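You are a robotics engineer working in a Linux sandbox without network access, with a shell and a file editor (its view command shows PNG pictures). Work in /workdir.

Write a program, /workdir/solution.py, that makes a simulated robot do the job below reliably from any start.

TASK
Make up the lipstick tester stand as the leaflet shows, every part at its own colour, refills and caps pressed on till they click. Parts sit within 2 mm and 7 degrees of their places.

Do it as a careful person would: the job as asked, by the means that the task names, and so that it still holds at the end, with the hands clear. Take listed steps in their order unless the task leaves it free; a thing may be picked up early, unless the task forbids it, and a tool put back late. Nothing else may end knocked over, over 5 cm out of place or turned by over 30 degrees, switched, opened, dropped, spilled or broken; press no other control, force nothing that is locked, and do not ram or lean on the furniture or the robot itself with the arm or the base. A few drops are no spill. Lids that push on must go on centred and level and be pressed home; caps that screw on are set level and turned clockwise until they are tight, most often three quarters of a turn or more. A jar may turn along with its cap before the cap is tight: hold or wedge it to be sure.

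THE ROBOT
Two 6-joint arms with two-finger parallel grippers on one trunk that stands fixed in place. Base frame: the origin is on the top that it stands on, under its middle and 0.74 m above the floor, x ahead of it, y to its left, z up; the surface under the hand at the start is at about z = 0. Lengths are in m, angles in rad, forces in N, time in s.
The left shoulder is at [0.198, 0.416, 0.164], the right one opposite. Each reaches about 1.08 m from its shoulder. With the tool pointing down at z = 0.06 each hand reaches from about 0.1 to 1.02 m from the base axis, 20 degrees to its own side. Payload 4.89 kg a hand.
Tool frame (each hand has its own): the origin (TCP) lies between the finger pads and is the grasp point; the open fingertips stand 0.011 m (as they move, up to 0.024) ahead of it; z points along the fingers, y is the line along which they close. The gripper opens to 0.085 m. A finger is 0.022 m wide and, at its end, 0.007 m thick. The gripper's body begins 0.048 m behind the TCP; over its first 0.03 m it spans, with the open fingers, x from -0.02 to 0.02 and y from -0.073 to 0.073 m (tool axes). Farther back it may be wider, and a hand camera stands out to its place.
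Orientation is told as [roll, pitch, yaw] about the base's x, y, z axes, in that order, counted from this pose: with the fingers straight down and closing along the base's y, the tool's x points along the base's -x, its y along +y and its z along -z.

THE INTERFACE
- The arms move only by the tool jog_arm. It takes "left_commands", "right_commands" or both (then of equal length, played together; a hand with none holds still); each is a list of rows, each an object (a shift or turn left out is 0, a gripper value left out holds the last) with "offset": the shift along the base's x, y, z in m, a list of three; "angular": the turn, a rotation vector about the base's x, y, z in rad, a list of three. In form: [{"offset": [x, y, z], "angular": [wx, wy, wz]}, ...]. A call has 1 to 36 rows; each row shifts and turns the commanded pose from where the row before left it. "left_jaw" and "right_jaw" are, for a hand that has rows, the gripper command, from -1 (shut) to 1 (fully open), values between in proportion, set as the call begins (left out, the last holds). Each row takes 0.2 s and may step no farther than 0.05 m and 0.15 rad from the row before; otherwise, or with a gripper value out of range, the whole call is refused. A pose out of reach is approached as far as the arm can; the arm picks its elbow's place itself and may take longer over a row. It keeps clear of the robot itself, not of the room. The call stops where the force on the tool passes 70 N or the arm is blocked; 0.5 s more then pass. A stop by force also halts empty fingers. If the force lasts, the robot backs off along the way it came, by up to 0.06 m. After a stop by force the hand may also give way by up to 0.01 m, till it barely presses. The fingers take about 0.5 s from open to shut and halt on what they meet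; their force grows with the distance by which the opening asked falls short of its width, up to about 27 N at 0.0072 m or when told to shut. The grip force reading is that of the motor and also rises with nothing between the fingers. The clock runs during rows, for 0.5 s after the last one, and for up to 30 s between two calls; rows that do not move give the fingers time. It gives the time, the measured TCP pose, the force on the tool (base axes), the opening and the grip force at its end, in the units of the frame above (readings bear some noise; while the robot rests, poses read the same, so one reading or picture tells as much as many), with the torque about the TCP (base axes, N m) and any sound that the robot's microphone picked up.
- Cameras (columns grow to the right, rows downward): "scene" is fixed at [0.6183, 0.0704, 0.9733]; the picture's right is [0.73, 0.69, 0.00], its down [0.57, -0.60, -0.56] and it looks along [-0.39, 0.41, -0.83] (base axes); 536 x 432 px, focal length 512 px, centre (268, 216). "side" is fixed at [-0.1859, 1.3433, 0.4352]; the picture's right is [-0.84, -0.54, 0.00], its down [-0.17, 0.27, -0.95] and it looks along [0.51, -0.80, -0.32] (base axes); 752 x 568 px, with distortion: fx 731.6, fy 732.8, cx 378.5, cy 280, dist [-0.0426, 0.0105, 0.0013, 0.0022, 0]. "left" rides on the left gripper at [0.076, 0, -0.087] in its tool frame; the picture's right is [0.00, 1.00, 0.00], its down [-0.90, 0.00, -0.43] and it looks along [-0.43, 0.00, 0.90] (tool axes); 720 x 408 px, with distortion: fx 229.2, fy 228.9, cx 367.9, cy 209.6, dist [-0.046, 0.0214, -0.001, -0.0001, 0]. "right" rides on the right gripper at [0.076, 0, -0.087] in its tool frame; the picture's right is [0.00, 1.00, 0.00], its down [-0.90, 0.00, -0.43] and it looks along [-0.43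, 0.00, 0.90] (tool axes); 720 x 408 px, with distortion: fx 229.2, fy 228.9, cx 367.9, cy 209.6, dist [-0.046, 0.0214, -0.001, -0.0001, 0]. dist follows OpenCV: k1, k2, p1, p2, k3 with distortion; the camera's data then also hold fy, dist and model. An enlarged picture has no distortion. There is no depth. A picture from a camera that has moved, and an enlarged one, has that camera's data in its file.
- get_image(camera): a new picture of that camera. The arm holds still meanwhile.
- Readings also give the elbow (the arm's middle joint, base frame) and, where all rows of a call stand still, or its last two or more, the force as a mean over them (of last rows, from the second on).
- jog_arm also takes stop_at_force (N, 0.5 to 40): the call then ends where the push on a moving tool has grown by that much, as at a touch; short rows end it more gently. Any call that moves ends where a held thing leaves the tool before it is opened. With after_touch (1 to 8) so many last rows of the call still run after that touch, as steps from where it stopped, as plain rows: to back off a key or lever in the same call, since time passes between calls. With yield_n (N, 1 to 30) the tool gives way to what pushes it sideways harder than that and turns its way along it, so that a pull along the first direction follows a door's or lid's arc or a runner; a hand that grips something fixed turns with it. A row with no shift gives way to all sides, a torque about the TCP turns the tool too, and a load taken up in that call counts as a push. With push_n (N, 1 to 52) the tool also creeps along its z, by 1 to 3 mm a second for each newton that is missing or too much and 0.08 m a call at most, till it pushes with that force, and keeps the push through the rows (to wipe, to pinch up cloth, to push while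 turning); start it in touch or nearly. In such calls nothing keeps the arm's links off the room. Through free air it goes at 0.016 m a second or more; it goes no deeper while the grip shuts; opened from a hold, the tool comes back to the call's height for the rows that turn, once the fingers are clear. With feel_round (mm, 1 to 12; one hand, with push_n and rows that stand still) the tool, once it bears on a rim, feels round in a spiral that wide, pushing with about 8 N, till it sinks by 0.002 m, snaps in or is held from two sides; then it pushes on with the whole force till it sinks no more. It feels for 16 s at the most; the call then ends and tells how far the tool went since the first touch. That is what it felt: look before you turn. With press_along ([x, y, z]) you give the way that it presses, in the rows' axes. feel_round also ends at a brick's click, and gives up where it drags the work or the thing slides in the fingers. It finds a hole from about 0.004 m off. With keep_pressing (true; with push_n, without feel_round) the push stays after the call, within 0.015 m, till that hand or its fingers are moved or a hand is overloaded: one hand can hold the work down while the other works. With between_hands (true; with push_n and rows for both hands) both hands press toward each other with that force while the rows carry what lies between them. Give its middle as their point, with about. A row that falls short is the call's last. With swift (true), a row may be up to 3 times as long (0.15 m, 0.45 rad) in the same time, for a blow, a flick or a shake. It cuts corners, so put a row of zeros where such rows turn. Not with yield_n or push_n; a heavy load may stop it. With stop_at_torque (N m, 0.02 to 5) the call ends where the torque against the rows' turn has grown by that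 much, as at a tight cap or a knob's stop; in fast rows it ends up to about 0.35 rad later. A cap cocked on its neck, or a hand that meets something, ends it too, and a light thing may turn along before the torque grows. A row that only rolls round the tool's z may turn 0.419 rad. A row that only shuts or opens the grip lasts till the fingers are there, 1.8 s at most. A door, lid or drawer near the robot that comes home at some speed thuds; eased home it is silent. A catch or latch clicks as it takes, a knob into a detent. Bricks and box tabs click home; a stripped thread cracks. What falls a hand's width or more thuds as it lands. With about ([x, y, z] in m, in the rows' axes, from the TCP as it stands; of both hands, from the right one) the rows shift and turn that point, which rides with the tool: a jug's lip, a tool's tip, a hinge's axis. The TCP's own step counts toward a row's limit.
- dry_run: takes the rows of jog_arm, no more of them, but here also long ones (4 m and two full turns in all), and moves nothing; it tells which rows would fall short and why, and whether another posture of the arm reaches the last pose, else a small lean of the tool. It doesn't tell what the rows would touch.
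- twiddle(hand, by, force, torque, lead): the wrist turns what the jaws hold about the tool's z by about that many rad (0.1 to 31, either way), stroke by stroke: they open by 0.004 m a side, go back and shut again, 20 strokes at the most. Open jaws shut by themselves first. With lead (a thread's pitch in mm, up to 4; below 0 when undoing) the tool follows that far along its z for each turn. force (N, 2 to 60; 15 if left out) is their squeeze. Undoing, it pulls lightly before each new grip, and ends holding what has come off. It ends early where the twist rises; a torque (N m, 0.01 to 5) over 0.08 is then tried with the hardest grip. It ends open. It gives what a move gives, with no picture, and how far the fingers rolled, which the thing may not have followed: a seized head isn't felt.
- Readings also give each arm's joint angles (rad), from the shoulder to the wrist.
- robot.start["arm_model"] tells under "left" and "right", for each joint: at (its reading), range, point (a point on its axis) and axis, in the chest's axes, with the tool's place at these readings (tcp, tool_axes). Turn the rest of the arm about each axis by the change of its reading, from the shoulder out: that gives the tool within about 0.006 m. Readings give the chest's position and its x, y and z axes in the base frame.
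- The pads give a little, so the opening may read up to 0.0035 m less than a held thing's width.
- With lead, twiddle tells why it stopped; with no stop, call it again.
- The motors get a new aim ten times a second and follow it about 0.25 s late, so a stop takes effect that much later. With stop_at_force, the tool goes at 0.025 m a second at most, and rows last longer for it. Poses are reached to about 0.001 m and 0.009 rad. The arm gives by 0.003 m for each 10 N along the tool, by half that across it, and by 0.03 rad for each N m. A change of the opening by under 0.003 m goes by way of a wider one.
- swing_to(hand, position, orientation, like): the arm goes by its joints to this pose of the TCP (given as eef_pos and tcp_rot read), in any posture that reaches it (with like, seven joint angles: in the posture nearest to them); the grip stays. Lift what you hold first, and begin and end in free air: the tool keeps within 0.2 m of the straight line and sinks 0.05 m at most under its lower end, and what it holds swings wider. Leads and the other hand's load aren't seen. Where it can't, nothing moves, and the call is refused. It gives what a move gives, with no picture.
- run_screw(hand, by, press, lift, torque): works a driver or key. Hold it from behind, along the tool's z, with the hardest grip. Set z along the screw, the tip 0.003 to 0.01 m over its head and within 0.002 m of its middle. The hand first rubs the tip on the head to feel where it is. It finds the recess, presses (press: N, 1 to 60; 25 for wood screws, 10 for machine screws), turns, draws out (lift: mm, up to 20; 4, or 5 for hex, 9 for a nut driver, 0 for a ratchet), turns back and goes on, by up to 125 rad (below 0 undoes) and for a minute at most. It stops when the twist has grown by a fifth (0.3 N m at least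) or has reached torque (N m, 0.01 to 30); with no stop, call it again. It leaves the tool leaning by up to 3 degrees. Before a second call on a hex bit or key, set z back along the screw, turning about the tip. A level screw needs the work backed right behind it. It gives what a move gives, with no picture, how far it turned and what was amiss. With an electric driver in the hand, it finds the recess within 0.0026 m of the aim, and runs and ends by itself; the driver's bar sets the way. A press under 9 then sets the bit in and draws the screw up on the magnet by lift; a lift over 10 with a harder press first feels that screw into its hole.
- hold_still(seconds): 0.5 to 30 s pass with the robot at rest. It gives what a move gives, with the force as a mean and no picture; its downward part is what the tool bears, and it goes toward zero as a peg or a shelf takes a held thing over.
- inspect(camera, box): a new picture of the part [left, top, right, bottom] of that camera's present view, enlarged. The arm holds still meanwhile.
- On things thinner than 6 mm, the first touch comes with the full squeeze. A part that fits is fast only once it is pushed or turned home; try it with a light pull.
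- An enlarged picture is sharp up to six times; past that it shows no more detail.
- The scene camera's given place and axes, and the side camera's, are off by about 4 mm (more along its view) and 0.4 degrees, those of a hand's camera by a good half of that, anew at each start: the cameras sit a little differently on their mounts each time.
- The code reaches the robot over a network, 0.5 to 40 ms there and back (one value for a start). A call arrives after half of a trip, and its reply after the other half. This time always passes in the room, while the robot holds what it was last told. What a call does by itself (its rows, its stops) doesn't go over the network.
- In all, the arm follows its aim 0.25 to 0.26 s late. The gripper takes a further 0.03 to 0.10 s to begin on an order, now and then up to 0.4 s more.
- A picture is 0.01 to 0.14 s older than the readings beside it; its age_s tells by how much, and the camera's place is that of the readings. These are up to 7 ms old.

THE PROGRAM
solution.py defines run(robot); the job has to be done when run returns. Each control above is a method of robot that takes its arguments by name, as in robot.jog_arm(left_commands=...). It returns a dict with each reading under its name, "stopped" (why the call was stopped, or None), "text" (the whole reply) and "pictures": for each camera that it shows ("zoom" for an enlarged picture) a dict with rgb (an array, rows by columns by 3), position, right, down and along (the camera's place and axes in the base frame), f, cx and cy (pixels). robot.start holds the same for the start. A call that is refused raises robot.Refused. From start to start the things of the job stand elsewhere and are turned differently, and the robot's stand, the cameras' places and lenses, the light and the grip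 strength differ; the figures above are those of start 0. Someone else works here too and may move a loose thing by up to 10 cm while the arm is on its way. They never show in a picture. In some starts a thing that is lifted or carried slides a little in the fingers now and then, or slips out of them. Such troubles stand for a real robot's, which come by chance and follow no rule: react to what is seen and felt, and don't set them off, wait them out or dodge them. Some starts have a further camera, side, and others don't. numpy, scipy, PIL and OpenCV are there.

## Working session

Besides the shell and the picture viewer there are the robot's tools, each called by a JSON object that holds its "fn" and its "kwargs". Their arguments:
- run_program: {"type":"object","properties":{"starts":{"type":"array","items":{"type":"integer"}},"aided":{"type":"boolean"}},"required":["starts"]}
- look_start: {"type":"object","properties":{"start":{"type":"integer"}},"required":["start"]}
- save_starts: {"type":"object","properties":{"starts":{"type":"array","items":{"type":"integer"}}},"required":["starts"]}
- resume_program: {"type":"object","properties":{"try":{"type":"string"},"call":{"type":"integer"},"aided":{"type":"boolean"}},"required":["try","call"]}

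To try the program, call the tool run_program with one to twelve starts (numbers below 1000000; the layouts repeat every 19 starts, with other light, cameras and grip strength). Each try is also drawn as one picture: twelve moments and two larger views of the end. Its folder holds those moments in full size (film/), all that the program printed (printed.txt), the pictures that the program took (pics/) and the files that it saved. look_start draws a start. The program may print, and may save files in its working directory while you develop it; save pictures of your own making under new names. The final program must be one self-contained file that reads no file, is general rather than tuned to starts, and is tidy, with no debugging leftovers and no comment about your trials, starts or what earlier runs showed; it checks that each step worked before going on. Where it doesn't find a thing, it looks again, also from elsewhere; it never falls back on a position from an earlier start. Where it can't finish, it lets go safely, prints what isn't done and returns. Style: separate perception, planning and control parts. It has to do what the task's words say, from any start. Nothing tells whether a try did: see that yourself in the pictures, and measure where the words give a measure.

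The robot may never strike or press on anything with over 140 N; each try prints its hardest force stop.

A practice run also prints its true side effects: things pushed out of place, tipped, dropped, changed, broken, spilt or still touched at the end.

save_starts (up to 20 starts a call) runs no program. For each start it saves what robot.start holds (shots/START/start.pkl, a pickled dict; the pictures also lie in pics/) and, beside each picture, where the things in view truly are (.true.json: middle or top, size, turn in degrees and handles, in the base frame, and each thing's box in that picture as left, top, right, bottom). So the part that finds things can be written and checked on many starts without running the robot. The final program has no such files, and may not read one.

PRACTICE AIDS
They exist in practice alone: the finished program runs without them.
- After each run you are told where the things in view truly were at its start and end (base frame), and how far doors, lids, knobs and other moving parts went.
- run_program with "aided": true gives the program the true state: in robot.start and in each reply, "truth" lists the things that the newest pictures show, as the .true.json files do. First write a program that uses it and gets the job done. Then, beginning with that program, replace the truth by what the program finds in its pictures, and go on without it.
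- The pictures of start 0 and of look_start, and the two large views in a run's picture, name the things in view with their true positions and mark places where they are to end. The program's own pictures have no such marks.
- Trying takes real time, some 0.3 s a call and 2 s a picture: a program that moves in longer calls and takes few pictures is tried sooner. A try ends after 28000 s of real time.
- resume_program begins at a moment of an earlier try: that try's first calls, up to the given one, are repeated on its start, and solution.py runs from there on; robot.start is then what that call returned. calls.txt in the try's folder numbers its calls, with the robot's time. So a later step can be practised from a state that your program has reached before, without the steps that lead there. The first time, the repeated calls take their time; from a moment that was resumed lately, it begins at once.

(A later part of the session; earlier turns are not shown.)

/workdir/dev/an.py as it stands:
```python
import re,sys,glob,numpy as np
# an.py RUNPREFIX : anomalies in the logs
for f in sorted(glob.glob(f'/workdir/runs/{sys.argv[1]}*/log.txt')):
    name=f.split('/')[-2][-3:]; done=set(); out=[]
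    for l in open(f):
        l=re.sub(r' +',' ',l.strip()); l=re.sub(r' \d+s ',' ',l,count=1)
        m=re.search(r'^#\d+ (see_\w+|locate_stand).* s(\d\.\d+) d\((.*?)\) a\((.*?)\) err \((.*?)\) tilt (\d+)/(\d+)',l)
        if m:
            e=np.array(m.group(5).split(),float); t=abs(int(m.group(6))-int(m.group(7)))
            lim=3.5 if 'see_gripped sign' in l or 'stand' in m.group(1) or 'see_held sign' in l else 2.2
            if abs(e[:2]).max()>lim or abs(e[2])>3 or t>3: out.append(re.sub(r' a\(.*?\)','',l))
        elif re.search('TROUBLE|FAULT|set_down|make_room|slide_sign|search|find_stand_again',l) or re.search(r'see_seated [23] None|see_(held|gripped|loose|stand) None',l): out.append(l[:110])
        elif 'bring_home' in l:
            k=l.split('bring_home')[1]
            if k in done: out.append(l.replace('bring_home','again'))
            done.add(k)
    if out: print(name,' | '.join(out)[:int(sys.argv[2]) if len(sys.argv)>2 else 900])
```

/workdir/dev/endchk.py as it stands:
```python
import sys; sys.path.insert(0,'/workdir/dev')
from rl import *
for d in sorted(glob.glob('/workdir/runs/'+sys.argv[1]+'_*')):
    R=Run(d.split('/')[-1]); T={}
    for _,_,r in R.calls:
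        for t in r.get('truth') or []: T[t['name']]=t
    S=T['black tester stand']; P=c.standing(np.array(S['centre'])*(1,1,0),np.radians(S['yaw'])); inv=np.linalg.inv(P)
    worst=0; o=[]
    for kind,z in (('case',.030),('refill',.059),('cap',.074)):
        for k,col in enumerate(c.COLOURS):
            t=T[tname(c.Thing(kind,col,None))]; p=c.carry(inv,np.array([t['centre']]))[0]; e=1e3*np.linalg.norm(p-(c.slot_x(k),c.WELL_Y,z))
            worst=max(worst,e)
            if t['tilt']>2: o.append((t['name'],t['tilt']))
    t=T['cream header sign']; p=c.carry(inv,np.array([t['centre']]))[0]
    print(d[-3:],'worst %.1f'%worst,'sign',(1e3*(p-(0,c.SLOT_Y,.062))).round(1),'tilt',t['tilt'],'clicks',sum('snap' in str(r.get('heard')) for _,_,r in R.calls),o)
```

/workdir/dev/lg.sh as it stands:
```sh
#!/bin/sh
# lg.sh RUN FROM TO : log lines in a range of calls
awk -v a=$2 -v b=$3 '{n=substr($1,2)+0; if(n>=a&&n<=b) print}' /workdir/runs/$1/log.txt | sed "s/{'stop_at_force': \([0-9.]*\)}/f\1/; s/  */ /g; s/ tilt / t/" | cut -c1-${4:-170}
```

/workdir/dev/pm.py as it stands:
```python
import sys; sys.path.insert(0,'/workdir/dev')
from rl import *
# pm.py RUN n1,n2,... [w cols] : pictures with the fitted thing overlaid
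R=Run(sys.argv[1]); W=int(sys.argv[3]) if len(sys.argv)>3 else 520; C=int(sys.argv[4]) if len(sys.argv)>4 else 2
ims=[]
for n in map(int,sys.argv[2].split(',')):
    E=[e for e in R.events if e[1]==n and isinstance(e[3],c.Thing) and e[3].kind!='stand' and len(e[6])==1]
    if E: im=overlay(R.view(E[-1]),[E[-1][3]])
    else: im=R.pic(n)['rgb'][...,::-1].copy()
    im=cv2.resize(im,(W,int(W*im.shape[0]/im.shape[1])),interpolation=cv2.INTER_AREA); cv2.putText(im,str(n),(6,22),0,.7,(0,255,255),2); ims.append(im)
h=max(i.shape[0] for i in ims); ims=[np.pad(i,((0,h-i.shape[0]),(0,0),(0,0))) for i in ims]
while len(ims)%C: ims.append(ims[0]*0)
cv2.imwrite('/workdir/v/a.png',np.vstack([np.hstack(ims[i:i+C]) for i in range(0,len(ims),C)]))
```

View /workdir/v/a.png

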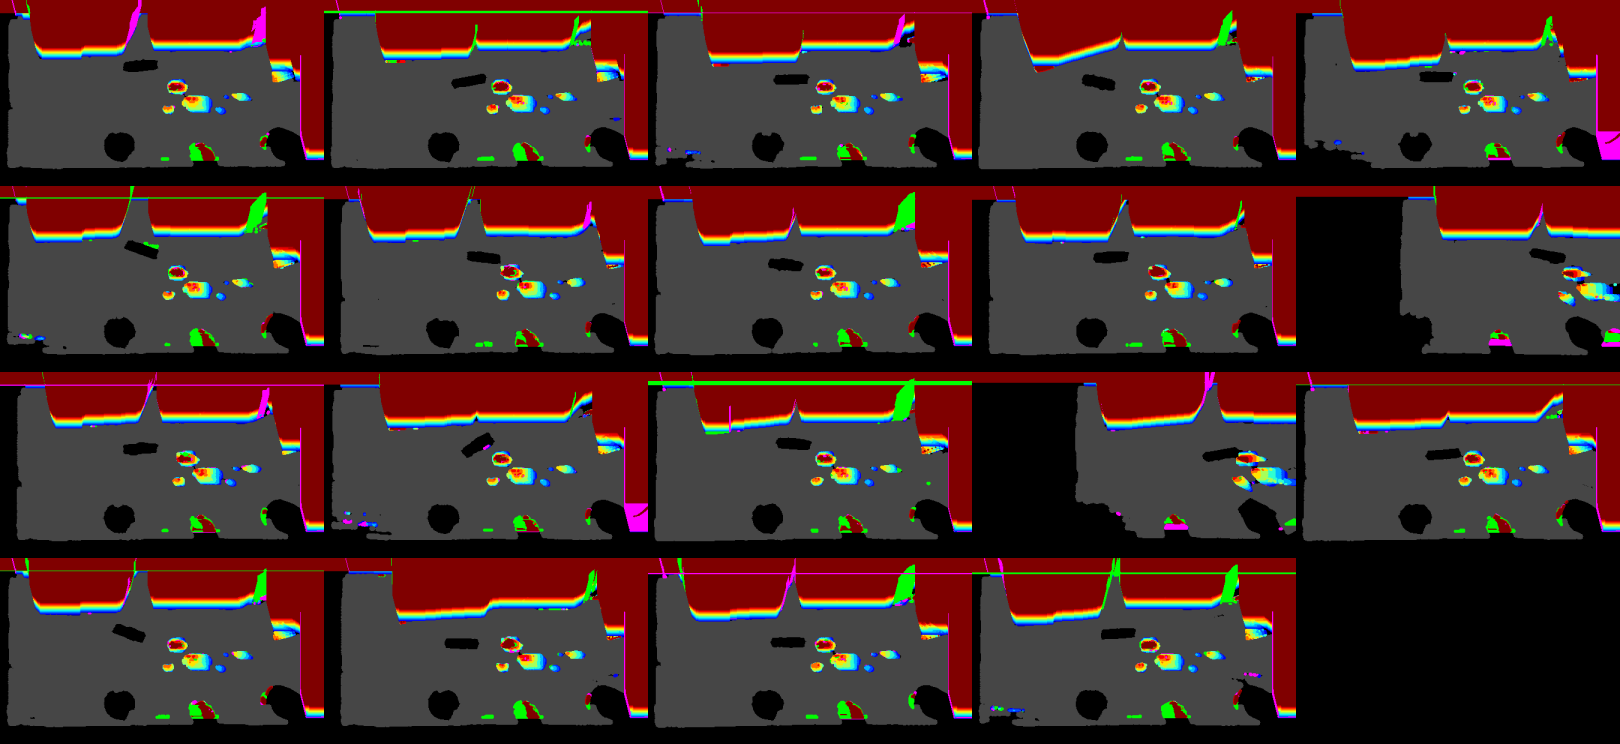

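{"fn": "run_program", "kwargs": {"starts": [171,182,183,184,185,186,187,188,189,190,191,192], "aided": true}}

```text
start 171: the program ran to its end; ended at 666 s after 382 calls; force stops 0; side effects: none; picture: runs/034_start171/film.png
truly, at the start (base frame, m): black tester stand middle [0.293, 0.58, 0.013], turned -105.0 degrees; red lipstick case middle [0.135, 0.521, 0.018], turned 45.0 degrees; orange lipstick case middle [0.313, 0.858, 0.018], turned 140.0 degrees; pink lipstick case middle [0.297, 0.797, 0.018], turned -73.0 degrees; purple lipstick case middle [0.44, 0.567, 0.018], turned -23.0 degrees; cream header sign middle [0.434, 0.323, 0.055], turned -88.0 degrees; red-topped cap middle [0.427, 0.835, 0.024], turned 105.0 degrees; orange-topped cap middle [0.47, 0.665, 0.024], turned 40.0 degrees; pink lipstick refill middle [0.368, 0.187, 0.031], turned 2.0 degrees; pink-topped cap middle [0.371, 0.779, 0.024], turned 117.0 degrees; purple lipstick refill middle [0.368, 0.258, 0.031], turned -164.0 degrees; purple-topped cap middle [0.306, 0.736, 0.024], turned 80.0 degrees; spray pump middle [0.355, 0.08, 0.057], turned -90.0 degrees; leaflet middle [0.639, -0.025, 0.133], turned -90.0 degrees; pump holder middle [0.355, 0.08, 0.041], turned -90.0 degrees; neroli flask middle [0.245, 0.125, 0.041], turned -76.0 degrees
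truly, at the end (base frame, m): black tester stand middle [0.293, 0.58, 0.013], turned -105.0 degrees; red lipstick case middle [0.299, 0.649, 0.03], turned 75.0 degrees; orange lipstick case middle [0.287, 0.606, 0.03], turned -105.0 degrees; pink lipstick case middle [0.277, 0.561, 0.03], turned 75.0 degrees; purple lipstick case middle [0.265, 0.517, 0.03], turned 165.0 degrees; cream header sign middle [0.328, 0.571, 0.062], turned -105.0 degrees; red lipstick refill middle [0.299, 0.649, 0.059], turned 92.0 degrees; red-topped cap middle [0.299, 0.649, 0.074], turned -180.0 degrees; orange lipstick refill middle [0.287, 0.606, 0.059], turned -100.0 degrees; orange-topped cap middle [0.287, 0.606, 0.074], turned 86.0 degrees; pink lipstick refill middle [0.277, 0.561, 0.059], turned 17.0 degrees; pink-topped cap middle [0.277, 0.561, 0.074], turned 118.0 degrees; purple lipstick refill middle [0.265, 0.517, 0.059], turned -164.0 degrees; purple-topped cap middle [0.265, 0.517, 0.074], turned -100.0 degrees; leaflet middle [0.62, 0.546, 0.133], turned -93.0 degrees; slotted sign holder middle [0.434, 0.323, 0.009], turned -88.0 degrees
#61 96s feel_round 
#90 146s feel_round 
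#291 508s feel_round 
The tester stand is made up.
#382 666s end cpu 43 rss 235

start 182: the program ran to its end; ended at 814 s after 556 calls; force stops 0; side effects: none; picture: runs/034_start182/film.png
truly, at the start (base frame, m): black tester stand middle [0.254, 0.664, 0.013], turned 109.0 degrees; red lipstick case middle [0.393, 0.678, 0.018], turned -98.0 degrees; orange lipstick case middle [0.135, 0.574, 0.018], turned -136.0 degrees; pink lipstick case middle [0.449, 0.701, 0.018], turned 105.0 degrees; purple lipstick case middle [0.302, 0.492, 0.018], turned -44.0 degrees; cream header sign middle [0.462, 0.314, 0.055], turned -87.0 degrees; red lipstick refill middle [0.171, 0.239, 0.031], turned -154.0 degrees; red-topped cap middle [0.5, 0.873, 0.024], turned 125.0 degrees; orange lipstick refill middle [0.376, 0.52, 0.031], turned 57.0 degrees; orange-topped cap middle [0.328, 0.826, 0.024], turned -25.0 degrees; pink lipstick refill middle [0.301, 0.204, 0.031], turned 38.0 degrees; pink-topped cap middle [0.257, 0.856, 0.024], turned -74.0 degrees; purple lipstick refill middle [0.284, 0.344, 0.039], turned -90.0 degrees; purple-topped cap middle [0.373, 0.806, 0.024], turned -162.0 degrees; leaflet middle [0.639, 0.025, 0.133], turned -90.0 degrees; spray pump middle [0.355, 0.13, 0.057], turned -90.0 degrees
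truly, at the end (base frame, m): black tester stand middle [0.254, 0.664, 0.013], turned 109.0 degrees; red lipstick case middle [0.288, 0.602, 0.03], turned -71.0 degrees; orange lipstick case middle [0.273, 0.646, 0.03], turned -71.0 degrees; pink lipstick case middle [0.259, 0.689, 0.03], turned -161.0 degrees; purple lipstick case middle [0.244, 0.733, 0.03], turned -71.0 degrees; cream header sign middle [0.462, 0.314, 0.055], turned -87.0 degrees; red lipstick refill middle [0.288, 0.602, 0.059], turned 179.0 degrees; red-topped cap middle [0.288, 0.602, 0.074], turned -51.0 degrees; orange lipstick refill middle [0.273, 0.646, 0.059], turned 92.0 degrees; orange-topped cap middle [0.217, 0.647, 0.05], turned -115.0 degrees; pink lipstick refill middle [0.259, 0.689, 0.059], turned 58.0 degrees; pink-topped cap middle [0.257, 0.856, 0.024], turned -74.0 degrees; purple lipstick refill middle [0.244, 0.733, 0.059], turned 124.0 degrees; purple-topped cap middle [0.361, 0.768, 0.024], turned -165.0 degrees; leaflet middle [0.617, 0.617, 0.133], turned -90.0 degrees
#261 438s TROUBLE the part cannot go home in this hold
Not done: orange cap, pink cap, purple cap, sign
#556 814s end cpu 65 rss 235

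start 183: the program ran to its end; ended at 579 s after 344 calls; force stops 0; side effects: none; picture: runs/034_start183/film.png
truly, at the start (base frame, m): black tester stand middle [0.269, 0.546, 0.013], turned -108.0 degrees; red lipstick case middle [0.171, 0.704, 0.018], turned -12.0 degrees; orange lipstick case middle [0.397, 0.802, 0.018], turned -30.0 degrees; pink lipstick case middle [0.304, 0.871, 0.018], turned -71.0 degrees; purple lipstick case middle [0.106, 0.638, 0.018], turned -9.0 degrees; cream header sign middle [0.383, 0.293, 0.055], turned -80.0 degrees; red lipstick refill middle [0.09, 0.266, 0.031], turned -101.0 degrees; red-topped cap middle [0.418, 0.921, 0.024], turned 105.0 degrees; orange lipstick refill middle [0.134, 0.317, 0.031], turned -135.0 degrees; orange-topped cap middle [0.273, 0.825, 0.024], turned -6.0 degrees; pink lipstick refill middle [0.177, 0.221, 0.031], turned -90.0 degrees; pink-topped cap middle [0.387, 0.855, 0.024], turned -129.0 degrees; purple lipstick refill middle [0.335, 0.345, 0.018], turned -13.0 degrees; purple-topped cap middle [0.366, 0.722, 0.024], turned -10.0 degrees; spray pump middle [0.355, 0.13, 0.057], turned -90.0 degrees; leaflet middle [0.639, 0.025, 0.133], turned -90.0 degrees
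truly, at the end (base frame, m): black tester stand middle [0.269, 0.546, 0.013], turned -108.0 degrees; red lipstick case middle [0.279, 0.615, 0.03], turned -18.0 degrees; orange lipstick case middle [0.265, 0.571, 0.03], turned -18.0 degrees; pink lipstick case middle [0.25, 0.528, 0.03], turned -18.0 degrees; purple lipstick case middle [0.237, 0.484, 0.03], turned -108.0 degrees; cream header sign middle [0.303, 0.535, 0.062], turned -108.0 degrees; red lipstick refill middle [0.279, 0.615, 0.059], turned 45.0 degrees; red-topped cap middle [0.279, 0.615, 0.074], turned 133.0 degrees; orange lipstick refill middle [0.265, 0.571, 0.059], turned -19.0 degrees; orange-topped cap middle [0.265, 0.571, 0.074], turned -174.0 degrees; pink lipstick refill middle [0.25, 0.528, 0.059], turned -4.0 degrees; pink-topped cap middle [0.25, 0.528, 0.074], turned -128.0 degrees; purple lipstick refill middle [0.237, 0.484, 0.059], turned 99.0 degrees; purple-topped cap middle [0.237, 0.484, 0.074], turned 122.0 degrees; refill holder middle [0.252, 0.322, 0.014], turned -85.0 degrees; leaflet middle [0.597, 0.507, 0.133], turned -90.0 degrees
#232 392s feel_round 
#298 503s feel_round 
The tester stand is made up.
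#344 580s end cpu 36 rss 235

start 184: the program ran to its end; ended at 599 s after 349 calls; force stops 0; side effects: none; picture: runs/034_start184/film.png
truly, at the start (base frame, m): black tester stand middle [0.242, 0.665, 0.013], turned -90.0 degrees; red lipstick case middle [0.359, 0.595, 0.018], turned 31.0 degrees; orange lipstick case middle [0.143, 0.746, 0.018], turned 101.0 degrees; pink lipstick case middle [0.527, 0.881, 0.018], turned 11.0 degrees; purple lipstick case middle [0.426, 0.664, 0.018], turned -140.0 degrees; cream header sign middle [0.392, 0.301, 0.055], turned -89.0 degrees; red lipstick refill middle [0.334, 0.241, 0.031], turned 151.0 degrees; red-topped cap middle [0.205, 0.886, 0.024], turned 115.0 degrees; orange lipstick refill middle [0.217, 0.44, 0.031], turned 69.0 degrees; orange-topped cap middle [0.397, 0.827, 0.024], turned 140.0 degrees; pink lipstick refill middle [0.166, 0.259, 0.039], turned -122.0 degrees; pink-topped cap middle [0.345, 0.737, 0.024], turned -87.0 degrees; purple lipstick refill middle [0.192, 0.299, 0.039], turned -122.0 degrees; purple-topped cap middle [0.352, 0.864, 0.024], turned -69.0 degrees; spray pump middle [0.355, 0.13, 0.057], turned -90.0 degrees; leaflet middle [0.639, 0.025, 0.133], turned -90.0 degrees
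truly, at the end (base frame, m): black tester stand middle [0.242, 0.665, 0.013], turned -90.0 degrees; red lipstick case middle [0.23, 0.734, 0.03], turned 90.0 degrees; orange lipstick case middle [0.23, 0.689, 0.03], turned 90.0 degrees; pink lipstick case middle [0.23, 0.642, 0.03], turned -90.0 degrees; purple lipstick case middle [0.229, 0.596, 0.03], turned 90.0 degrees; cream header sign middle [0.278, 0.664, 0.062], turned -90.0 degrees; red lipstick refill middle [0.23, 0.734, 0.059], turned 76.0 degrees; red-topped cap middle [0.23, 0.734, 0.074], turned 174.0 degrees; orange lipstick refill middle [0.23, 0.689, 0.059], turned 129.0 degrees; orange-topped cap middle [0.23, 0.689, 0.074], turned -55.0 degrees; pink lipstick refill middle [0.23, 0.642, 0.059], turned -18.0 degrees; pink-topped cap middle [0.23, 0.642, 0.074], turned -146.0 degrees; purple lipstick refill middle [0.229, 0.596, 0.059], turned -123.0 degrees; purple-topped cap middle [0.229, 0.596, 0.074], turned -83.0 degrees; leaflet middle [0.576, 0.491, 0.133], turned -90.0 degrees; refill holder middle [0.159, 0.293, 0.014], turned -122.0 degrees
#80 129s TROUBLE the part is not where it was
#103 174s feel_round 
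#237 403s feel_round 
The tester stand is made up.
#349 599s end cpu 37 rss 241

start 185: the program ran to its end; ended at 585 s after 349 calls; force stops 0; side effects: none; picture: runs/034_start185/film.png
truly, at the start (base frame, m): black tester stand middle [0.291, 0.636, 0.013], turned -100.0 degrees; red lipstick case middle [0.505, 0.904, 0.018], turned 123.0 degrees; orange lipstick case middle [0.262, 0.492, 0.018], turned 99.0 degrees; pink lipstick case middle [0.18, 0.627, 0.018], turned -75.0 degrees; purple lipstick case middle [0.392, 0.57, 0.018], turned 47.0 degrees; cream header sign middle [0.375, 0.385, 0.055], turned -103.0 degrees; red-topped cap middle [0.355, 0.929, 0.024], turned -132.0 degrees; orange lipstick refill middle [0.177, 0.405, 0.031], turned 82.0 degrees; orange-topped cap middle [0.216, 0.816, 0.024], turned -111.0 degrees; pink lipstick refill middle [0.237, 0.235, 0.031], turned 78.0 degrees; pink-topped cap middle [0.312, 0.813, 0.024], turned -115.0 degrees; purple lipstick refill middle [0.221, 0.441, 0.031], turned -78.0 degrees; purple-topped cap middle [0.401, 0.758, 0.024], turned -2.0 degrees; spray pump middle [0.355, 0.13, 0.057], turned -90.0 degrees; leaflet middle [0.639, 0.025, 0.133], turned -90.0 degrees; pump holder middle [0.355, 0.13, 0.041], turned -90.0 degrees
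truly, at the end (base frame, m): black tester stand middle [0.291, 0.635, 0.013], turned -100.0 degrees; red lipstick case middle [0.292, 0.705, 0.03], turned 170.0 degrees; orange lipstick case middle [0.283, 0.66, 0.03], turned 170.0 degrees; pink lipstick case middle [0.276, 0.615, 0.03], turned -100.0 degrees; purple lipstick case middle [0.268, 0.569, 0.03], turned -10.0 degrees; cream header sign middle [0.327, 0.63, 0.062], turned -100.0 degrees; red lipstick refill middle [0.292, 0.705, 0.059], turned 33.0 degrees; red-topped cap middle [0.292, 0.705, 0.074], turned -126.0 degrees; orange lipstick refill middle [0.283, 0.66, 0.059], turned 177.0 degrees; orange-topped cap middle [0.283, 0.66, 0.074], turned 73.0 degrees; pink lipstick refill middle [0.276, 0.615, 0.059], turned 53.0 degrees; pink-topped cap middle [0.276, 0.615, 0.074], turned -110.0 degrees; purple lipstick refill middle [0.268, 0.569, 0.059], turned -72.0 degrees; purple-topped cap middle [0.268, 0.569, 0.074], turned -27.0 degrees; leaflet middle [0.586, 0.523, 0.133], turned -74.0 degrees; slotted sign holder middle [0.373, 0.386, 0.009], turned -103.0 degrees
#61 100s feel_round 
#237 393s feel_round 
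The tester stand is made up.
#349 585s end cpu 38 rss 235

start 186: the program ran to its end; ended at 607 s after 345 calls; force stops 0; side effects: none; picture: runs/034_start186/film.png
truly, at the start (base frame, m): black tester stand middle [0.143, 0.691, 0.013], turned 124.0 degrees; red lipstick case middle [0.308, 0.688, 0.018], turned 147.0 degrees; orange lipstick case middle [0.121, 0.883, 0.018], turned -39.0 degrees; pink lipstick case middle [0.297, 0.884, 0.018], turned 23.0 degrees; purple lipstick case middle [0.481, 0.83, 0.018], turned -31.0 degrees; cream header sign middle [0.406, 0.317, 0.055], turned -91.0 degrees; red lipstick refill middle [0.155, 0.272, 0.039], turned -76.0 degrees; red-topped cap middle [0.327, 0.784, 0.024], turned 177.0 degrees; orange lipstick refill middle [0.256, 0.42, 0.031], turned -104.0 degrees; orange-topped cap middle [0.219, 0.878, 0.024], turned 46.0 degrees; pink lipstick refill middle [0.265, 0.329, 0.031], turned 0.0 degrees; pink-topped cap middle [0.361, 0.687, 0.024], turned -87.0 degrees; purple lipstick refill middle [0.361, 0.433, 0.031], turned -59.0 degrees; purple-topped cap middle [0.41, 0.777, 0.024], turned 11.0 degrees; supply carton middle [0.655, -0.405, 0.055], turned -96.0 degrees; supply carton middle [0.465, -0.485, 0.045], turned -86.0 degrees
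truly, at the end (base frame, m): black tester stand middle [0.143, 0.691, 0.013], turned 124.0 degrees; red lipstick case middle [0.192, 0.641, 0.03], turned -146.0 degrees; orange lipstick case middle [0.166, 0.678, 0.03], turned -146.0 degrees; pink lipstick case middle [0.14, 0.717, 0.03], turned 34.0 degrees; purple lipstick case middle [0.114, 0.755, 0.03], turned 124.0 degrees; cream header sign middle [0.113, 0.67, 0.062], turned -56.0 degrees; red lipstick refill middle [0.192, 0.641, 0.059], turned -42.0 degrees; red-topped cap middle [0.192, 0.641, 0.074], turned 120.0 degrees; orange lipstick refill middle [0.166, 0.678, 0.059], turned 79.0 degrees; orange-topped cap middle [0.166, 0.678, 0.074], turned 65.0 degrees; pink lipstick refill middle [0.14, 0.717, 0.059], turned 109.0 degrees; pink-topped cap middle [0.14, 0.717, 0.074], turned 81.0 degrees; purple lipstick refill middle [0.114, 0.755, 0.059], turned 110.0 degrees; purple-topped cap middle [0.114, 0.755, 0.074], turned 30.0 degrees; refill holder middle [0.172, 0.301, 0.014], turned -76.0 degrees; leaflet middle [0.555, 0.522, 0.133], turned -87.0 degrees
#58 90s TROUBLE the part is not where it was
#277 484s feel_round 
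The tester stand is made up.
#345 607s end cpu 39 rss 230

start 187: the program ran to its end; ended at 578 s after 345 calls; force stops 0; side effects: none; picture: runs/034_start187/film.png
truly, at the start (base frame, m): black tester stand middle [0.302, 0.65, 0.013], turned -13.0 degrees; red lipstick case middle [0.138, 0.604, 0.018], turned -92.0 degrees; orange lipstick case middle [0.243, 0.806, 0.018], turned -29.0 degrees; pink lipstick case middle [0.043, 0.763, 0.018], turned -166.0 degrees; purple lipstick case middle [0.136, 0.821, 0.018], turned -148.0 degrees; cream header sign middle [0.471, 0.31, 0.055], turned -110.0 degrees; red lipstick refill middle [0.117, 0.225, 0.031], turned -16.0 degrees; red-topped cap middle [0.343, 0.844, 0.024], turned -104.0 degrees; orange lipstick refill middle [0.173, 0.316, 0.031], turned 26.0 degrees; orange-topped cap middle [0.425, 0.759, 0.024], turned -106.0 degrees; pink lipstick refill middle [0.282, 0.229, 0.031], turned 109.0 degrees; pink-topped cap middle [0.342, 0.757, 0.024], turned 80.0 degrees; purple lipstick refill middle [0.321, 0.362, 0.039], turned -26.0 degrees; purple-topped cap middle [0.448, 0.608, 0.024], turned 20.0 degrees; leaflet middle [0.639, 0.025, 0.133], turned -90.0 degrees; spray pump middle [0.355, 0.13, 0.057], turned -90.0 degrees
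truly, at the end (base frame, m): black tester stand middle [0.302, 0.65, 0.013], turned -13.0 degrees; red lipstick case middle [0.233, 0.653, 0.03], turned -103.0 degrees; orange lipstick case middle [0.277, 0.643, 0.03], turned 77.0 degrees; pink lipstick case middle [0.322, 0.633, 0.03], turned 167.0 degrees; purple lipstick case middle [0.367, 0.623, 0.03], turned 167.0 degrees; cream header sign middle [0.311, 0.684, 0.062], turned -13.0 degrees; red lipstick refill middle [0.233, 0.653, 0.059], turned 106.0 degrees; red-topped cap middle [0.233, 0.653, 0.074], turned -28.0 degrees; orange lipstick refill middle [0.277, 0.643, 0.059], turned 27.0 degrees; orange-topped cap middle [0.277, 0.643, 0.074], turned -15.0 degrees; pink lipstick refill middle [0.322, 0.633, 0.059], turned 51.0 degrees; pink-topped cap middle [0.322, 0.633, 0.074], turned 112.0 degrees; purple lipstick refill middle [0.367, 0.623, 0.059], turned -26.0 degrees; purple-topped cap middle [0.367, 0.623, 0.074], turned -157.0 degrees; leaflet middle [0.633, 0.64, 0.133], turned -89.0 degrees; refill holder middle [0.262, 0.361, 0.014], turned -93.0 degrees
#233 382s feel_round 
#277 454s feel_round 
#299 494s feel_round 
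The tester stand is made up.
#345 578s end cpu 38 rss 241

start 188: the program ran to its end; ended at 670 s after 383 calls; force stops 0; side effects: none; picture: runs/034_start188/film.png
truly, at the start (base frame, m): black tester stand middle [0.25, 0.615, 0.013], turned -86.0 degrees; red lipstick case middle [0.526, 0.85, 0.018], turned 145.0 degrees; orange lipstick case middle [0.438, 0.566, 0.018], turned 111.0 degrees; pink lipstick case middle [0.216, 0.759, 0.018], turned -146.0 degrees; purple lipstick case middle [0.409, 0.731, 0.018], turned 31.0 degrees; cream header sign middle [0.431, 0.219, 0.055], turned -97.0 degrees; red lipstick refill middle [0.161, 0.309, 0.031], turned 71.0 degrees; red-topped cap middle [0.415, 0.792, 0.024], turned -157.0 degrees; orange lipstick refill middle [0.187, 0.409, 0.031], turned -148.0 degrees; orange-topped cap middle [0.319, 0.752, 0.024], turned 89.0 degrees; pink lipstick refill middle [0.294, 0.203, 0.039], turned -83.0 degrees; pink-topped cap middle [0.374, 0.68, 0.024], turned 2.0 degrees; purple lipstick refill middle [0.33, 0.429, 0.031], turned -33.0 degrees; purple-topped cap middle [0.375, 0.635, 0.024], turned 159.0 degrees; spray pump middle [0.355, 0.08, 0.057], turned -90.0 degrees; pump holder middle [0.355, 0.08, 0.041], turned -90.0 degrees
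truly, at the end (base frame, m): black tester stand middle [0.25, 0.615, 0.013], turned -86.0 degrees; red lipstick case middle [0.234, 0.683, 0.03], turned -86.0 degrees; orange lipstick case middle [0.236, 0.637, 0.03], turned -86.0 degrees; pink lipstick case middle [0.239, 0.591, 0.03], turned -176.0 degrees; purple lipstick case middle [0.242, 0.545, 0.03], turned -86.0 degrees; cream header sign middle [0.286, 0.617, 0.062], turned -87.0 degrees; red lipstick refill middle [0.234, 0.683, 0.059], turned 75.0 degrees; red-topped cap middle [0.234, 0.683, 0.074], turned -64.0 degrees; orange lipstick refill middle [0.236, 0.637, 0.059], turned -54.0 degrees; orange-topped cap middle [0.236, 0.637, 0.074], turned -118.0 degrees; pink lipstick refill middle [0.239, 0.591, 0.059], turned -64.0 degrees; pink-topped cap middle [0.239, 0.591, 0.074], turned 20.0 degrees; purple lipstick refill middle [0.242, 0.545, 0.059], turned -30.0 degrees; purple-topped cap middle [0.242, 0.545, 0.074], turned -177.0 degrees; leaflet middle [0.63, 0.572, 0.133], turned -90.0 degrees; refill holder middle [0.267, 0.224, 0.014], turned -83.0 degrees
#202 342s TROUBLE the part is not in the fingers
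The tester stand is made up.
#383 670s end cpu 56 rss 235

start 189: the program ran to its end; ended at 668 s after 385 calls; force stops 0; side effects: none; picture: runs/034_start189/film.png
truly, at the start (base frame, m): black tester stand middle [0.259, 0.584, 0.013], turned 6.0 degrees; red lipstick case middle [0.156, 0.799, 0.018], turned 45.0 degrees; orange lipstick case middle [0.205, 0.693, 0.018], turned -4.0 degrees; pink lipstick case middle [0.325, 0.876, 0.018], turned 86.0 degrees; purple lipstick case middle [0.435, 0.704, 0.018], turned 178.0 degrees; cream header sign middle [0.394, 0.33, 0.055], turned -97.0 degrees; red lipstick refill middle [0.288, 0.242, 0.031], turned 180.0 degrees; red-topped cap middle [0.314, 0.708, 0.024], turned -129.0 degrees; orange lipstick refill middle [0.041, 0.553, 0.009], turned -132.0 degrees; orange-topped cap middle [0.397, 0.864, 0.024], turned -151.0 degrees; pink lipstick refill middle [0.306, 0.361, 0.039], turned -75.0 degrees; pink-topped cap middle [0.261, 0.793, 0.024], turned 4.0 degrees; purple lipstick refill middle [0.293, 0.408, 0.039], turned -75.0 degrees; purple-topped cap middle [0.358, 0.805, 0.024], turned 98.0 degrees; spray pump middle [0.355, 0.13, 0.057], turned -90.0 degrees; leaflet middle [0.639, 0.025, 0.133], turned -90.0 degrees
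truly, at the end (base frame, m): black tester stand middle [0.259, 0.584, 0.013], turned 6.0 degrees; red lipstick case middle [0.192, 0.565, 0.03], turned -83.0 degrees; orange lipstick case middle [0.237, 0.569, 0.03], turned 6.0 degrees; pink lipstick case middle [0.284, 0.574, 0.03], turned 97.0 degrees; purple lipstick case middle [0.329, 0.579, 0.03], turned -174.0 degrees; cream header sign middle [0.255, 0.619, 0.062], turned 6.0 degrees; red lipstick refill middle [0.192, 0.565, 0.059], turned 112.0 degrees; red-topped cap middle [0.192, 0.565, 0.074], turned 55.0 degrees; orange lipstick refill middle [0.237, 0.569, 0.059], turned 137.0 degrees; orange-topped cap middle [0.237, 0.569, 0.074], turned -115.0 degrees; pink lipstick refill middle [0.284, 0.574, 0.059], turned -55.0 degrees; pink-topped cap middle [0.284, 0.574, 0.074], turned -139.0 degrees; purple lipstick refill middle [0.329, 0.579, 0.059], turned -23.0 degrees; purple-topped cap middle [0.329, 0.579, 0.074], turned 106.0 degrees; refill holder middle [0.278, 0.38, 0.014], turned -74.0 degrees; slotted sign holder middle [0.394, 0.33, 0.009], turned -97.0 degrees
#163 266s TROUBLE the part is not in the fingers
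#164 267s TROUBLE the arm did not get where it was sent
#217 373s feel_round 
#265 460s feel_round 
#331 574s feel_round 
The tester stand is made up.
#385 668s end cpu 48 rss 235

start 190: the program ran to its end; ended at 828 s after 462 calls; force stops 0; side effects: none; picture: runs/034_start190/film.png
truly, at the start (base frame, m): black tester stand middle [0.293, 0.58, 0.013], turned -105.0 degrees; red lipstick case middle [0.135, 0.521, 0.018], turned 45.0 degrees; orange lipstick case middle [0.313, 0.858, 0.018], turned 140.0 degrees; pink lipstick case middle [0.297, 0.797, 0.018], turned -73.0 degrees; purple lipstick case middle [0.44, 0.567, 0.018], turned -23.0 degrees; cream header sign middle [0.434, 0.323, 0.055], turned -88.0 degrees; red lipstick refill middle [0.107, 0.288, 0.031], turned -58.0 degrees; red-topped cap middle [0.427, 0.835, 0.024], turned 105.0 degrees; orange lipstick refill middle [0.051, 0.268, 0.009], turned -17.0 degrees; orange-topped cap middle [0.47, 0.665, 0.024], turned 40.0 degrees; pink lipstick refill middle [0.368, 0.187, 0.031], turned 2.0 degrees; pink-topped cap middle [0.371, 0.779, 0.024], turned 117.0 degrees; purple lipstick refill middle [0.368, 0.258, 0.031], turned -164.0 degrees; purple-topped cap middle [0.306, 0.736, 0.024], turned 80.0 degrees; spray pump middle [0.355, 0.08, 0.057], turned -90.0 degrees; leaflet middle [0.639, -0.025, 0.133], turned -90.0 degrees
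truly, at the end (base frame, m): black tester stand middle [0.293, 0.58, 0.013], turned -105.0 degrees; red lipstick case middle [0.3, 0.65, 0.03], turned 75.0 degrees; orange lipstick case middle [0.288, 0.606, 0.03], turned 165.0 degrees; pink lipstick case middle [0.277, 0.561, 0.03], turned -104.0 degrees; purple lipstick case middle [0.265, 0.517, 0.03], turned 166.0 degrees; cream header sign middle [0.328, 0.571, 0.062], turned -105.0 degrees; red lipstick refill middle [0.3, 0.65, 0.059], turned 92.0 degrees; red-topped cap middle [0.3, 0.65, 0.074], turned -180.0 degrees; orange lipstick refill middle [0.288, 0.606, 0.059], turned -101.0 degrees; orange-topped cap middle [0.288, 0.606, 0.074], turned 86.0 degrees; pink lipstick refill middle [0.277, 0.561, 0.059], turned 31.0 degrees; pink-topped cap middle [0.277, 0.561, 0.074], turned -29.0 degrees; purple lipstick refill middle [0.265, 0.517, 0.059], turned -164.0 degrees; purple-topped cap middle [0.265, 0.517, 0.074], turned 66.0 degrees; leaflet middle [0.62, 0.546, 0.133], turned -93.0 degrees; slotted sign holder middle [0.434, 0.323, 0.009], turned -88.0 degrees
The tester stand is made up.
#462 828s end cpu 63 rss 235

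start 191: the program ran to its end; ended at 670 s after 367 calls; force stops 0; side effects: none; picture: runs/034_start191/film.png
truly, at the start (base frame, m): black tester stand middle [0.169, 0.206, 0.013], turned 155.0 degrees; red lipstick case middle [0.326, 0.302, 0.018], turned 3.0 degrees; orange lipstick case middle [0.158, 0.388, 0.018], turned 45.0 degrees; pink lipstick case middle [0.454, 0.155, 0.018], turned -40.0 degrees; purple lipstick case middle [0.226, 0.005, 0.018], turned 1.0 degrees; cream header sign middle [0.445, -0.237, 0.055], turned -100.0 degrees; red lipstick refill middle [0.062, -0.119, 0.031], turned 87.0 degrees; red-topped cap middle [0.331, 0.441, 0.024], turned 120.0 degrees; orange lipstick refill middle [0.281, 0.002, 0.031], turned 100.0 degrees; orange-topped cap middle [0.319, 0.195, 0.024], turned 169.0 degrees; pink lipstick refill middle [0.248, -0.246, 0.039], turned -86.0 degrees; pink-topped cap middle [0.465, 0.268, 0.024], turned 12.0 degrees; purple lipstick refill middle [0.141, -0.014, 0.031], turned -162.0 degrees; purple-topped cap middle [0.369, 0.188, 0.024], turned -29.0 degrees; leaflet middle [0.639, -0.475, 0.133], turned -90.0 degrees; slotted sign holder middle [0.445, -0.237, 0.009], turned -100.0 degrees
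truly, at the end (base frame, m): black tester stand middle [0.169, 0.206, 0.013], turned 155.0 degrees; red lipstick case middle [0.235, 0.186, 0.03], turned -25.0 degrees; orange lipstick case middle [0.195, 0.206, 0.03], turned 65.0 degrees; pink lipstick case middle [0.153, 0.226, 0.03], turned 64.0 degrees; purple lipstick case middle [0.112, 0.246, 0.03], turned -115.0 degrees; cream header sign middle [0.153, 0.173, 0.062], turned -26.0 degrees; red lipstick refill middle [0.235, 0.186, 0.059], turned 46.0 degrees; red-topped cap middle [0.235, 0.186, 0.074], turned -10.0 degrees; orange lipstick refill middle [0.195, 0.206, 0.059], turned 0.0 degrees; orange-topped cap middle [0.195, 0.206, 0.074], turned 113.0 degrees; pink lipstick refill middle [0.153, 0.226, 0.059], turned 128.0 degrees; pink-topped cap middle [0.153, 0.226, 0.074], turned 77.0 degrees; purple lipstick refill middle [0.112, 0.246, 0.059], turned 158.0 degrees; purple-topped cap middle [0.112, 0.246, 0.074], turned 50.0 degrees
The tester stand is made up.
#367 670s end cpu 50 rss 256

start 192: the program ran to its end; ended at 610 s after 356 calls; force stops 0; side effects: none; picture: runs/034_start192/film.png
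truly, at the start (base frame, m): black tester stand middle [0.2, 0.66, 0.013], turned 49.0 degrees; red lipstick case middle [0.343, 0.789, 0.018], turned -35.0 degrees; orange lipstick case middle [0.337, 0.61, 0.018], turned -157.0 degrees; pink lipstick case middle [0.34, 0.896, 0.018], turned 80.0 degrees; purple lipstick case middle [0.253, 0.799, 0.018], turned -28.0 degrees; cream header sign middle [0.406, 0.318, 0.055], turned -88.0 degrees; red lipstick refill middle [0.16, 0.222, 0.031], turned 78.0 degrees; red-topped cap middle [0.403, 0.76, 0.024], turned 116.0 degrees; orange lipstick refill middle [0.259, 0.352, 0.031], turned 114.0 degrees; orange-topped cap middle [0.367, 0.718, 0.024], turned 100.0 degrees; pink lipstick refill middle [0.262, 0.186, 0.031], turned 94.0 degrees; pink-topped cap middle [0.47, 0.636, 0.024], turned 172.0 degrees; purple lipstick refill middle [0.327, 0.383, 0.031], turned 151.0 degrees; purple-topped cap middle [0.418, 0.685, 0.024], turned 170.0 degrees; spray pump middle [0.355, 0.08, 0.057], turned -90.0 degrees; leaflet middle [0.639, -0.025, 0.133], turned -90.0 degrees
truly, at the end (base frame, m): black tester stand middle [0.2, 0.66, 0.013], turned 49.0 degrees; red lipstick case middle [0.164, 0.6, 0.03], turned -131.0 degrees; orange lipstick case middle [0.193, 0.634, 0.03], turned -131.0 degrees; pink lipstick case middle [0.224, 0.669, 0.03], turned 139.0 degrees; purple lipstick case middle [0.254, 0.704, 0.03], turned 139.0 degrees; cream header sign middle [0.173, 0.683, 0.062], turned 49.0 degrees; red lipstick refill middle [0.164, 0.6, 0.059], turned -172.0 degrees; red-topped cap middle [0.164, 0.6, 0.074], turned -42.0 degrees; orange lipstick refill middle [0.193, 0.634, 0.059], turned -151.0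 degrees; orange-topped cap middle [0.193, 0.634, 0.074], turned -150.0 degrees; pink lipstick refill middle [0.224, 0.669, 0.059], turned 98.0 degrees; pink-topped cap middle [0.224, 0.669, 0.074], turned -141.0 degrees; purple lipstick refill middle [0.254, 0.704, 0.059], turned -146.0 degrees; purple-topped cap middle [0.254, 0.704, 0.074], turned -142.0 degrees
#74 113s feel_round 
#302 511s feel_round 
The tester stand is made up.
#356 610s end cpu 39 rss 235
```

```bash
cd /workdir; python3 dev/endchk.py 034; sh dev/lg.sh 034_start182 246 300 190 | head -70; python3 dev/an.py 034 600
```

```text
171 worst 1.5 sign [-0.4  0.1  0. ] tilt 0 clicks 8 []
182 worst 173.7 sign [-398.6 -118.7   -7. ] tilt 0 clicks 5 []
183 worst 0.7 sign [-0.  -0.3  0. ] tilt 0 clicks 8 []
184 worst 1.0 sign [1. 0. 0.] tilt 0 clicks 8 []
185 worst 1.0 sign [-1.3  0.3  0. ] tilt 0 clicks 8 []
186 worst 0.7 sign [-0.6  0.6  0. ] tilt 0 clicks 8 []
187 worst 1.2 sign [ 1.1 -0.8  0. ] tilt 0 clicks 8 []
188 worst 0.9 sign [0.5 0.1 0. ] tilt 0 clicks 8 []
189 worst 1.0 sign [-0.3 -0.8  0. ] tilt 0 clicks 8 []
190 worst 1.5 sign [-0.4  0.1  0. ] tilt 0 clicks 8 []
191 worst 2.4 sign [0.6 0.7 0. ] tilt 0 clicks 8 []
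192 worst 1.2 sign [-0.4 -0.5  0. ] tilt 0 clicks 8 []
#247 419s see_stand stand s0.95 d(-0.0 -0.0 0.0) a(0.0 0.0 -0.0) err (0.1 -0.0 0.0) t0/0
#247 419s see_stand stand s0.98 d(-0.5 -0.3 0.0) a(0.0 0.0 -0.1) err (-0.4 -0.3 0.0) t0/0
#247 419s see_stand stand s0.99 d(0.2 -0.2 0.0) a(0.0 0.0 -0.0) err (0.4 -0.2 0.0) t0/0
#247 419s see_seated 3 red cap s0.72 d(-0.1 -0.2 0.9) a(0.0 0.0 0.0) err (-0.6 0.1 0.9) t0/0
#247 419s bring_home [('cap', 'orange')]
#247 419s transfer c0.6 lean 0 doubt 0.0 direct True
#250 424s see_loose orange cap s0.84 d(0.1 0.0 0.0) a(0.0 0.0 0.0) err (0.4 0.6 0.0) t0/0
#252 427s jog f4 (328.6 826.8 49.4) F (-0.5 0.4 0.4) w38.9 ['head pan, tilt']
#253 428s jog f4 (327.8 825.7 41.5) F (0.1 0.1 -0.2) w38.9 ['head pan, tilt']
#255 430s see_gripped orange cap s0.82 d(-0.4 0.5 0.1) a(0.0 0.0 0.0) err (-0.2 0.9 0.1) t0/1
#256 431s line_up 
#258 435s see_held orange cap s0.95 d(0.0 -0.1 0.1) a(-0.1 0.0 -0.0) err (0.7 -0.2 -0.1) t0/0
#258 435s see_stand same
#258 435s find_stand_again 
#260 438s locate_stand stand s0.54 d(715.5 237.7 0.0) a(0.0 0.0 136.9) err (715.6 237.5 0.0) t0/0
#261 438s see_stand same
#261 438s TROUBLE the part cannot go home in this hold
#261 438s set_down 
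#263 441s see_held orange cap s0.94 d(-0.0 -0.1 0.1) a(-0.1 0.1 0.0) err (0.2 -0.0 0.1) t0/0
#264 442s jog f3 (216.7 647.0 67.2) F (0.0 -0.4 -0.6) w21.1 STOP 5 touch ['head pan, tilt']
#267 446s bring_home [('cap', 'purple')]
#267 446s transfer c25.1 lean 0 doubt 0.0 direct False
#270 452s see_loose purple cap s0.83 d(0.2 0.0 0.0) a(0.0 0.0 0.0) err (0.0 -0.4 0.0) t0/0
#272 456s jog f4 (374.1 805.1 50.9) F (0.0 -0.6 0.3) w38.6 ['head pan, tilt']
#273 457s jog f4 (373.9 805.2 41.4) F (0.3 0.2 -0.5) w38.6 ['head pan, tilt']
#275 458s see_gripped purple cap s0.94 d(-0.0 -0.4 0.2) a(0.0 0.0 0.0) err (-0.0 -0.3 0.2) t0/0
#276 460s set_down 
#278 461s see_held purple cap s0.95 d(-0.0 -0.0 0.1) a(-0.0 -0.1 -0.0) err (0.4 -0.7 -0.0) t0/1
#279 463s jog f3 (363.4 768.8 48.6) F (-0.5 -0.3 -0.4) w20.8 ['head pan, tilt']
#280 466s jog f2 (362.9 768.3 41.2) F (-0.3 -0.1 0.2) w20.8 STOP 10 touch ['head pan, tilt']
#283 469s bring_home [('cap', 'purple')]
#283 469s transfer c33.0 lean 0 doubt 0.0 direct False
#286 473s see_loose purple cap s0.82 d(-0.3 0.2 0.0) a(0.0 0.0 0.0) err (-0.3 0.2 0.0) t0/0
#288 476s jog f4 (361.0 767.6 49.4) F (-0.1 0.3 -0.3) w38.7 ['head pan, tilt']
#289 478s jog f4 (361.9 768.7 42.3) F (0.6 0.4 -0.3) w38.7 ['head pan, tilt']
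#291 479s see_gripped purple cap s0.95 d(0.2 -0.4 0.1) a(0.0 0.0 0.0) err (-0.1 0.2 0.1) t0/0
#292 480s set_down 
#294 481s see_held purple cap s0.95 d(-0.0 -0.0 0.0) a(-0.0 0.0 -0.0) err (0.5 -0.5 0.7) t0/0
#295 483s jog f3 (362.3 767.6 50.0) F (-0.1 0.0 -0.4) w21.0 ['head pan, tilt']
#296 486s jog f2 (362.0 768.6 42.4) F (0.0 0.4 0.3) w21.0 STOP 10 touch ['head pan, tilt']
#299 489s bring_home [('cap', 'purple')]
#299 489s transfer c41.0 lean 0 doubt 0.0 direct False
171 #207 find_stand_again | #241 see_seated 1 red refill s0.89 d(0.5 0.6 3.0) err (-1.1 0.1 3.5) tilt 0/0
182 #258 find_stand_again | #260 locate_stand stand s0.54 d(715.5 237.7 0.0) err (715.6 237.5 0.0) tilt 0/0 | #261 TROUBLE the part cannot go home in this hold | #261 set_down | #276 set_down | #283 again [('cap', 'purple')] | #292 set_down | #299 again [('cap', 'purple')] | #308 set_down | #315 again [('cap', 'purple')] | #324 set_down | #331 again [('cap', 'purple')] | #340 set_down | #347 again [('cap', 'purple')] | #356 set_down | #363 again [('cap', 'purple')] | #372 set_down | #379 again [('cap', 'purple')] | #388 set_down | #395 again [('cap', 'purple')] | #404 set_down | #411 again [('cap'
183 #136 find_stand_again
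184 #80 see_loose None | #80 TROUBLE the part is not where it was | #80 again [('case', 'orange')] | #80 search [('case', 'orange')]
186 #58 see_loose None | #58 TROUBLE the part is not where it was | #58 again [('case', 'orange')] | #58 search [('case', 'orange')]
188 #202 TROUBLE the part is not in the fingers | #202 again [('refill', 'red')] | #202 search [('refill', 'red')] | #219 set_down | #226 again [('refill', 'red')]
189 #163 TROUBLE the part is not in the fingers | #163 again [('refill', 'orange')] | #163 search [('refill', 'orange')] | #164 TROUBLE the arm did not get where it was sent | #164 again [('refill', 'orange')] | #164 search [('refill', 'orange')] | #187 find_stand_again | #204 see_loose pink refill s0.70 d(3.3 -1.1 0.3) err (1.4 0.5 1.3) tilt 9/0 | #212 see_held pink refill s0.73 d(0.1 -0.0 -0.0) err (1.8 -0.5 -0.3) tilt 0/7 | #215 see_held pink refill s0.66 d(-0.0 -0.1 -0.0) err (1.8 -0.2 0.0) tilt 0/8
190 #139 see_seated 1 red case s0.57 d(-1.4 0.2 -6.9) err (-1.4 -0.3 -6.9) tilt 0/0 | #202 find_stand_again | #281 find_stand_again | #385 see_seated 3 None | #391 again [('cap', 'pink')] | #391 search [('cap', 'pink')] | #426 see_seated 3 None | #426 again [('cap', 'purple')] | #426 search [('cap', 'purple')]
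191 #93 find_stand_again | #310 find_stand_again
192 #66 see_gripped orange case s0.57 d(-1.5 0.3 0.0) err (-3.1 0.4 0.0) tilt 0/0 | #231 see_held orange cap s0.88 d(-0.2 -0.1 0.1) err (2.4 -0.8 -0.5) tilt 0/1 | #294 see_gripped red cap s0.83 d(1.4 -0.9 0.3) err (2.3 -0.4 -0.7) tilt 0/0 | #297 see_held red cap s0.84 d(0.1 0.2 -0.1) err (-2.9 -0.1 -0.3) tilt 0/0 | #300 see_held red cap s0.83 d(0.1 0.0 0.1) err (-2.8 0.1 -0.7) tilt 0/0
```

```bash
cd /workdir; python3 dev/pm.py 034_start182 258,260,261 640 3; sh dev/lg.sh 034_start190 372 435 150 | grep -v "see_stand stand\|jog"; sed -n 1,332p src/d_fine.py | grep -n "^def \|^class " 
```

```text
#373 637s see_seated 1 None
#373 637s stand_views 
#379 646s see_stand same
#379 646s see_seated 3 sign s0.93 d(-0.1 0.1 -0.4) a(-0.0 -0.1 -0.0) err (0.3 0.2 -0.4) t0/0
#379 646s review 
#379 646s stand_views 
#385 661s see_stand same
#385 661s see_seated 3 orange cap s0.52 d(0.7 0.4 0.3) a(0.0 0.0 0.0) err (0.1 -0.3 0.3) t0/0
#385 661s see_seated 3 None
#385 661s see_seated 3 purple cap s0.55 d(-0.3 0.2 0.5) a(0.0 0.0 0.0) err (-0.7 -0.6 0.5) t0/0
#385 661s see_seated 3 red cap s0.69 d(0.7 0.3 -0.1) a(0.0 0.0 0.0) err (-0.4 0.1 -0.1) t0/0
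#385 661s see_seated 3 sign s0.87 d(0.1 0.3 -0.8) a(-0.0 -0.1 -0.0) err (0.3 0.3 -0.8) t0/0
#385 661s review 
#385 661s stand_views 
#391 677s see_stand same
#391 677s see_seated 3 orange cap s0.54 d(0.6 0.3 1.0) a(0.0 0.0 0.0) err (0.1 -0.4 1.0) t0/0
#391 677s see_seated 3 purple cap s0.58 d(-0.2 0.2 0.3) a(0.0 0.0 0.0) err (-0.6 -0.7 0.3) t0/0
#391 677s see_seated 3 red cap s0.67 d(0.6 0.2 0.3) a(0.0 0.0 0.0) err (-0.5 -0.0 0.3) t0/0
#391 677s see_seated 3 pink refill s0.61 d(-0.0 0.1 -2.6) a(0.0 0.0 0.0) err (0.0 -0.2 -2.1) t0/0
#391 677s see_seated 3 sign s0.87 d(-0.0 0.1 -0.1) a(-0.1 -0.2 0.0) err (0.3 0.1 -0.1) t0/0
#391 677s bring_home [('cap', 'pink')]
#391 677s search [('cap', 'pink')]
#399 700s locate_stand stand s0.88 d(0.0 -0.1 0.0) a(0.0 0.0 -0.0) err (0.4 -0.1 0.0) t0/0
#399 700s find_parts pink cap 0.26 err (-19.8 -4.3 -24.0) t0/0
#399 700s stand_views 
#405 715s see_stand same
#405 715s see_stand same
#405 715s see_seated 3 pink cap s0.72 d(0.0 0.4 0.5) a(0.0 0.0 0.0) err (0.2 0.0 0.5) t0/0
#412 727s see_gripped pink cap s0.94 d(0.2 0.2 -0.1) a(0.0 0.0 0.0) err (0.6 -0.0 0.4) t0/0
#412 727s press_home 
#416 734s release 
#420 738s see_seated 1 pink cap s0.83 d(-0.2 0.4 2.7) a(0.0 0.0 0.0) err (-0.9 0.2 2.7) t0/0
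#420 738s review 
#420 738s stand_views 
#426 752s see_seated 3 orange cap s0.57 d(0.5 0.6 0.7) a(0.0 0.0 0.0) err (0.2 -0.4 0.7) t0/0
#426 752s see_seated 3 pink cap s0.57 d(0.5 0.7 0.3) a(0.0 0.0 0.0) err (-0.3 0.2 0.3) t0/0
#426 752s see_seated 3 None
#426 752s see_seated 3 red cap s0.62 d(0.7 0.3 0.5) a(0.0 0.0 0.0) err (-0.2 -0.2 0.5) t0/0
#426 752s see_seated 3 sign s0.89 d(-0.1 0.1 -0.3) a(-0.0 -0.1 0.0) err (0.3 -0.2 -0.3) t0/0
#426 752s bring_home [('cap', 'purple')]
#426 752s search [('cap', 'purple')]
#434 771s locate_stand stand s0.84 d(-0.2 0.4 -0.0) a(0.0 0.0 0.0) err (0.3 0.2 0.0) t0/0
#434 771s find_parts 
#434 771s stand_views 
7:class Edges:
72:def solve(errors, weights, count, priors):
83:def fit_edges(thing, views, free, others=(), reaches=(0.002, 0.0012, 0.0007), stiffness=0.0):
102:def calibrate(camera, stand, views, others=()):
119:def find_rack(views):
139:def floors(point, supports):
155:def settled(refill, eye, supports):
168:def bore_contrast(case, views, others=()):
180:def mouth_found(part, views, others=()):
187:def body_way(point, views, paint, reach, tilts, floor):
196:def guesses(colour, point, views, floor):
215:def posture(part):
227:def turned_over(part):
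231:def colour_share(part, views):
239:def recognise(guess, views, supports):
262:def leaning(kind, colour, point, views):
279:def spare_spots(views, colour, known):
288:def candidates(views, fixtures, supports):
309:def shown_whole(part, views):
313:def find_parts(views, scene):
```

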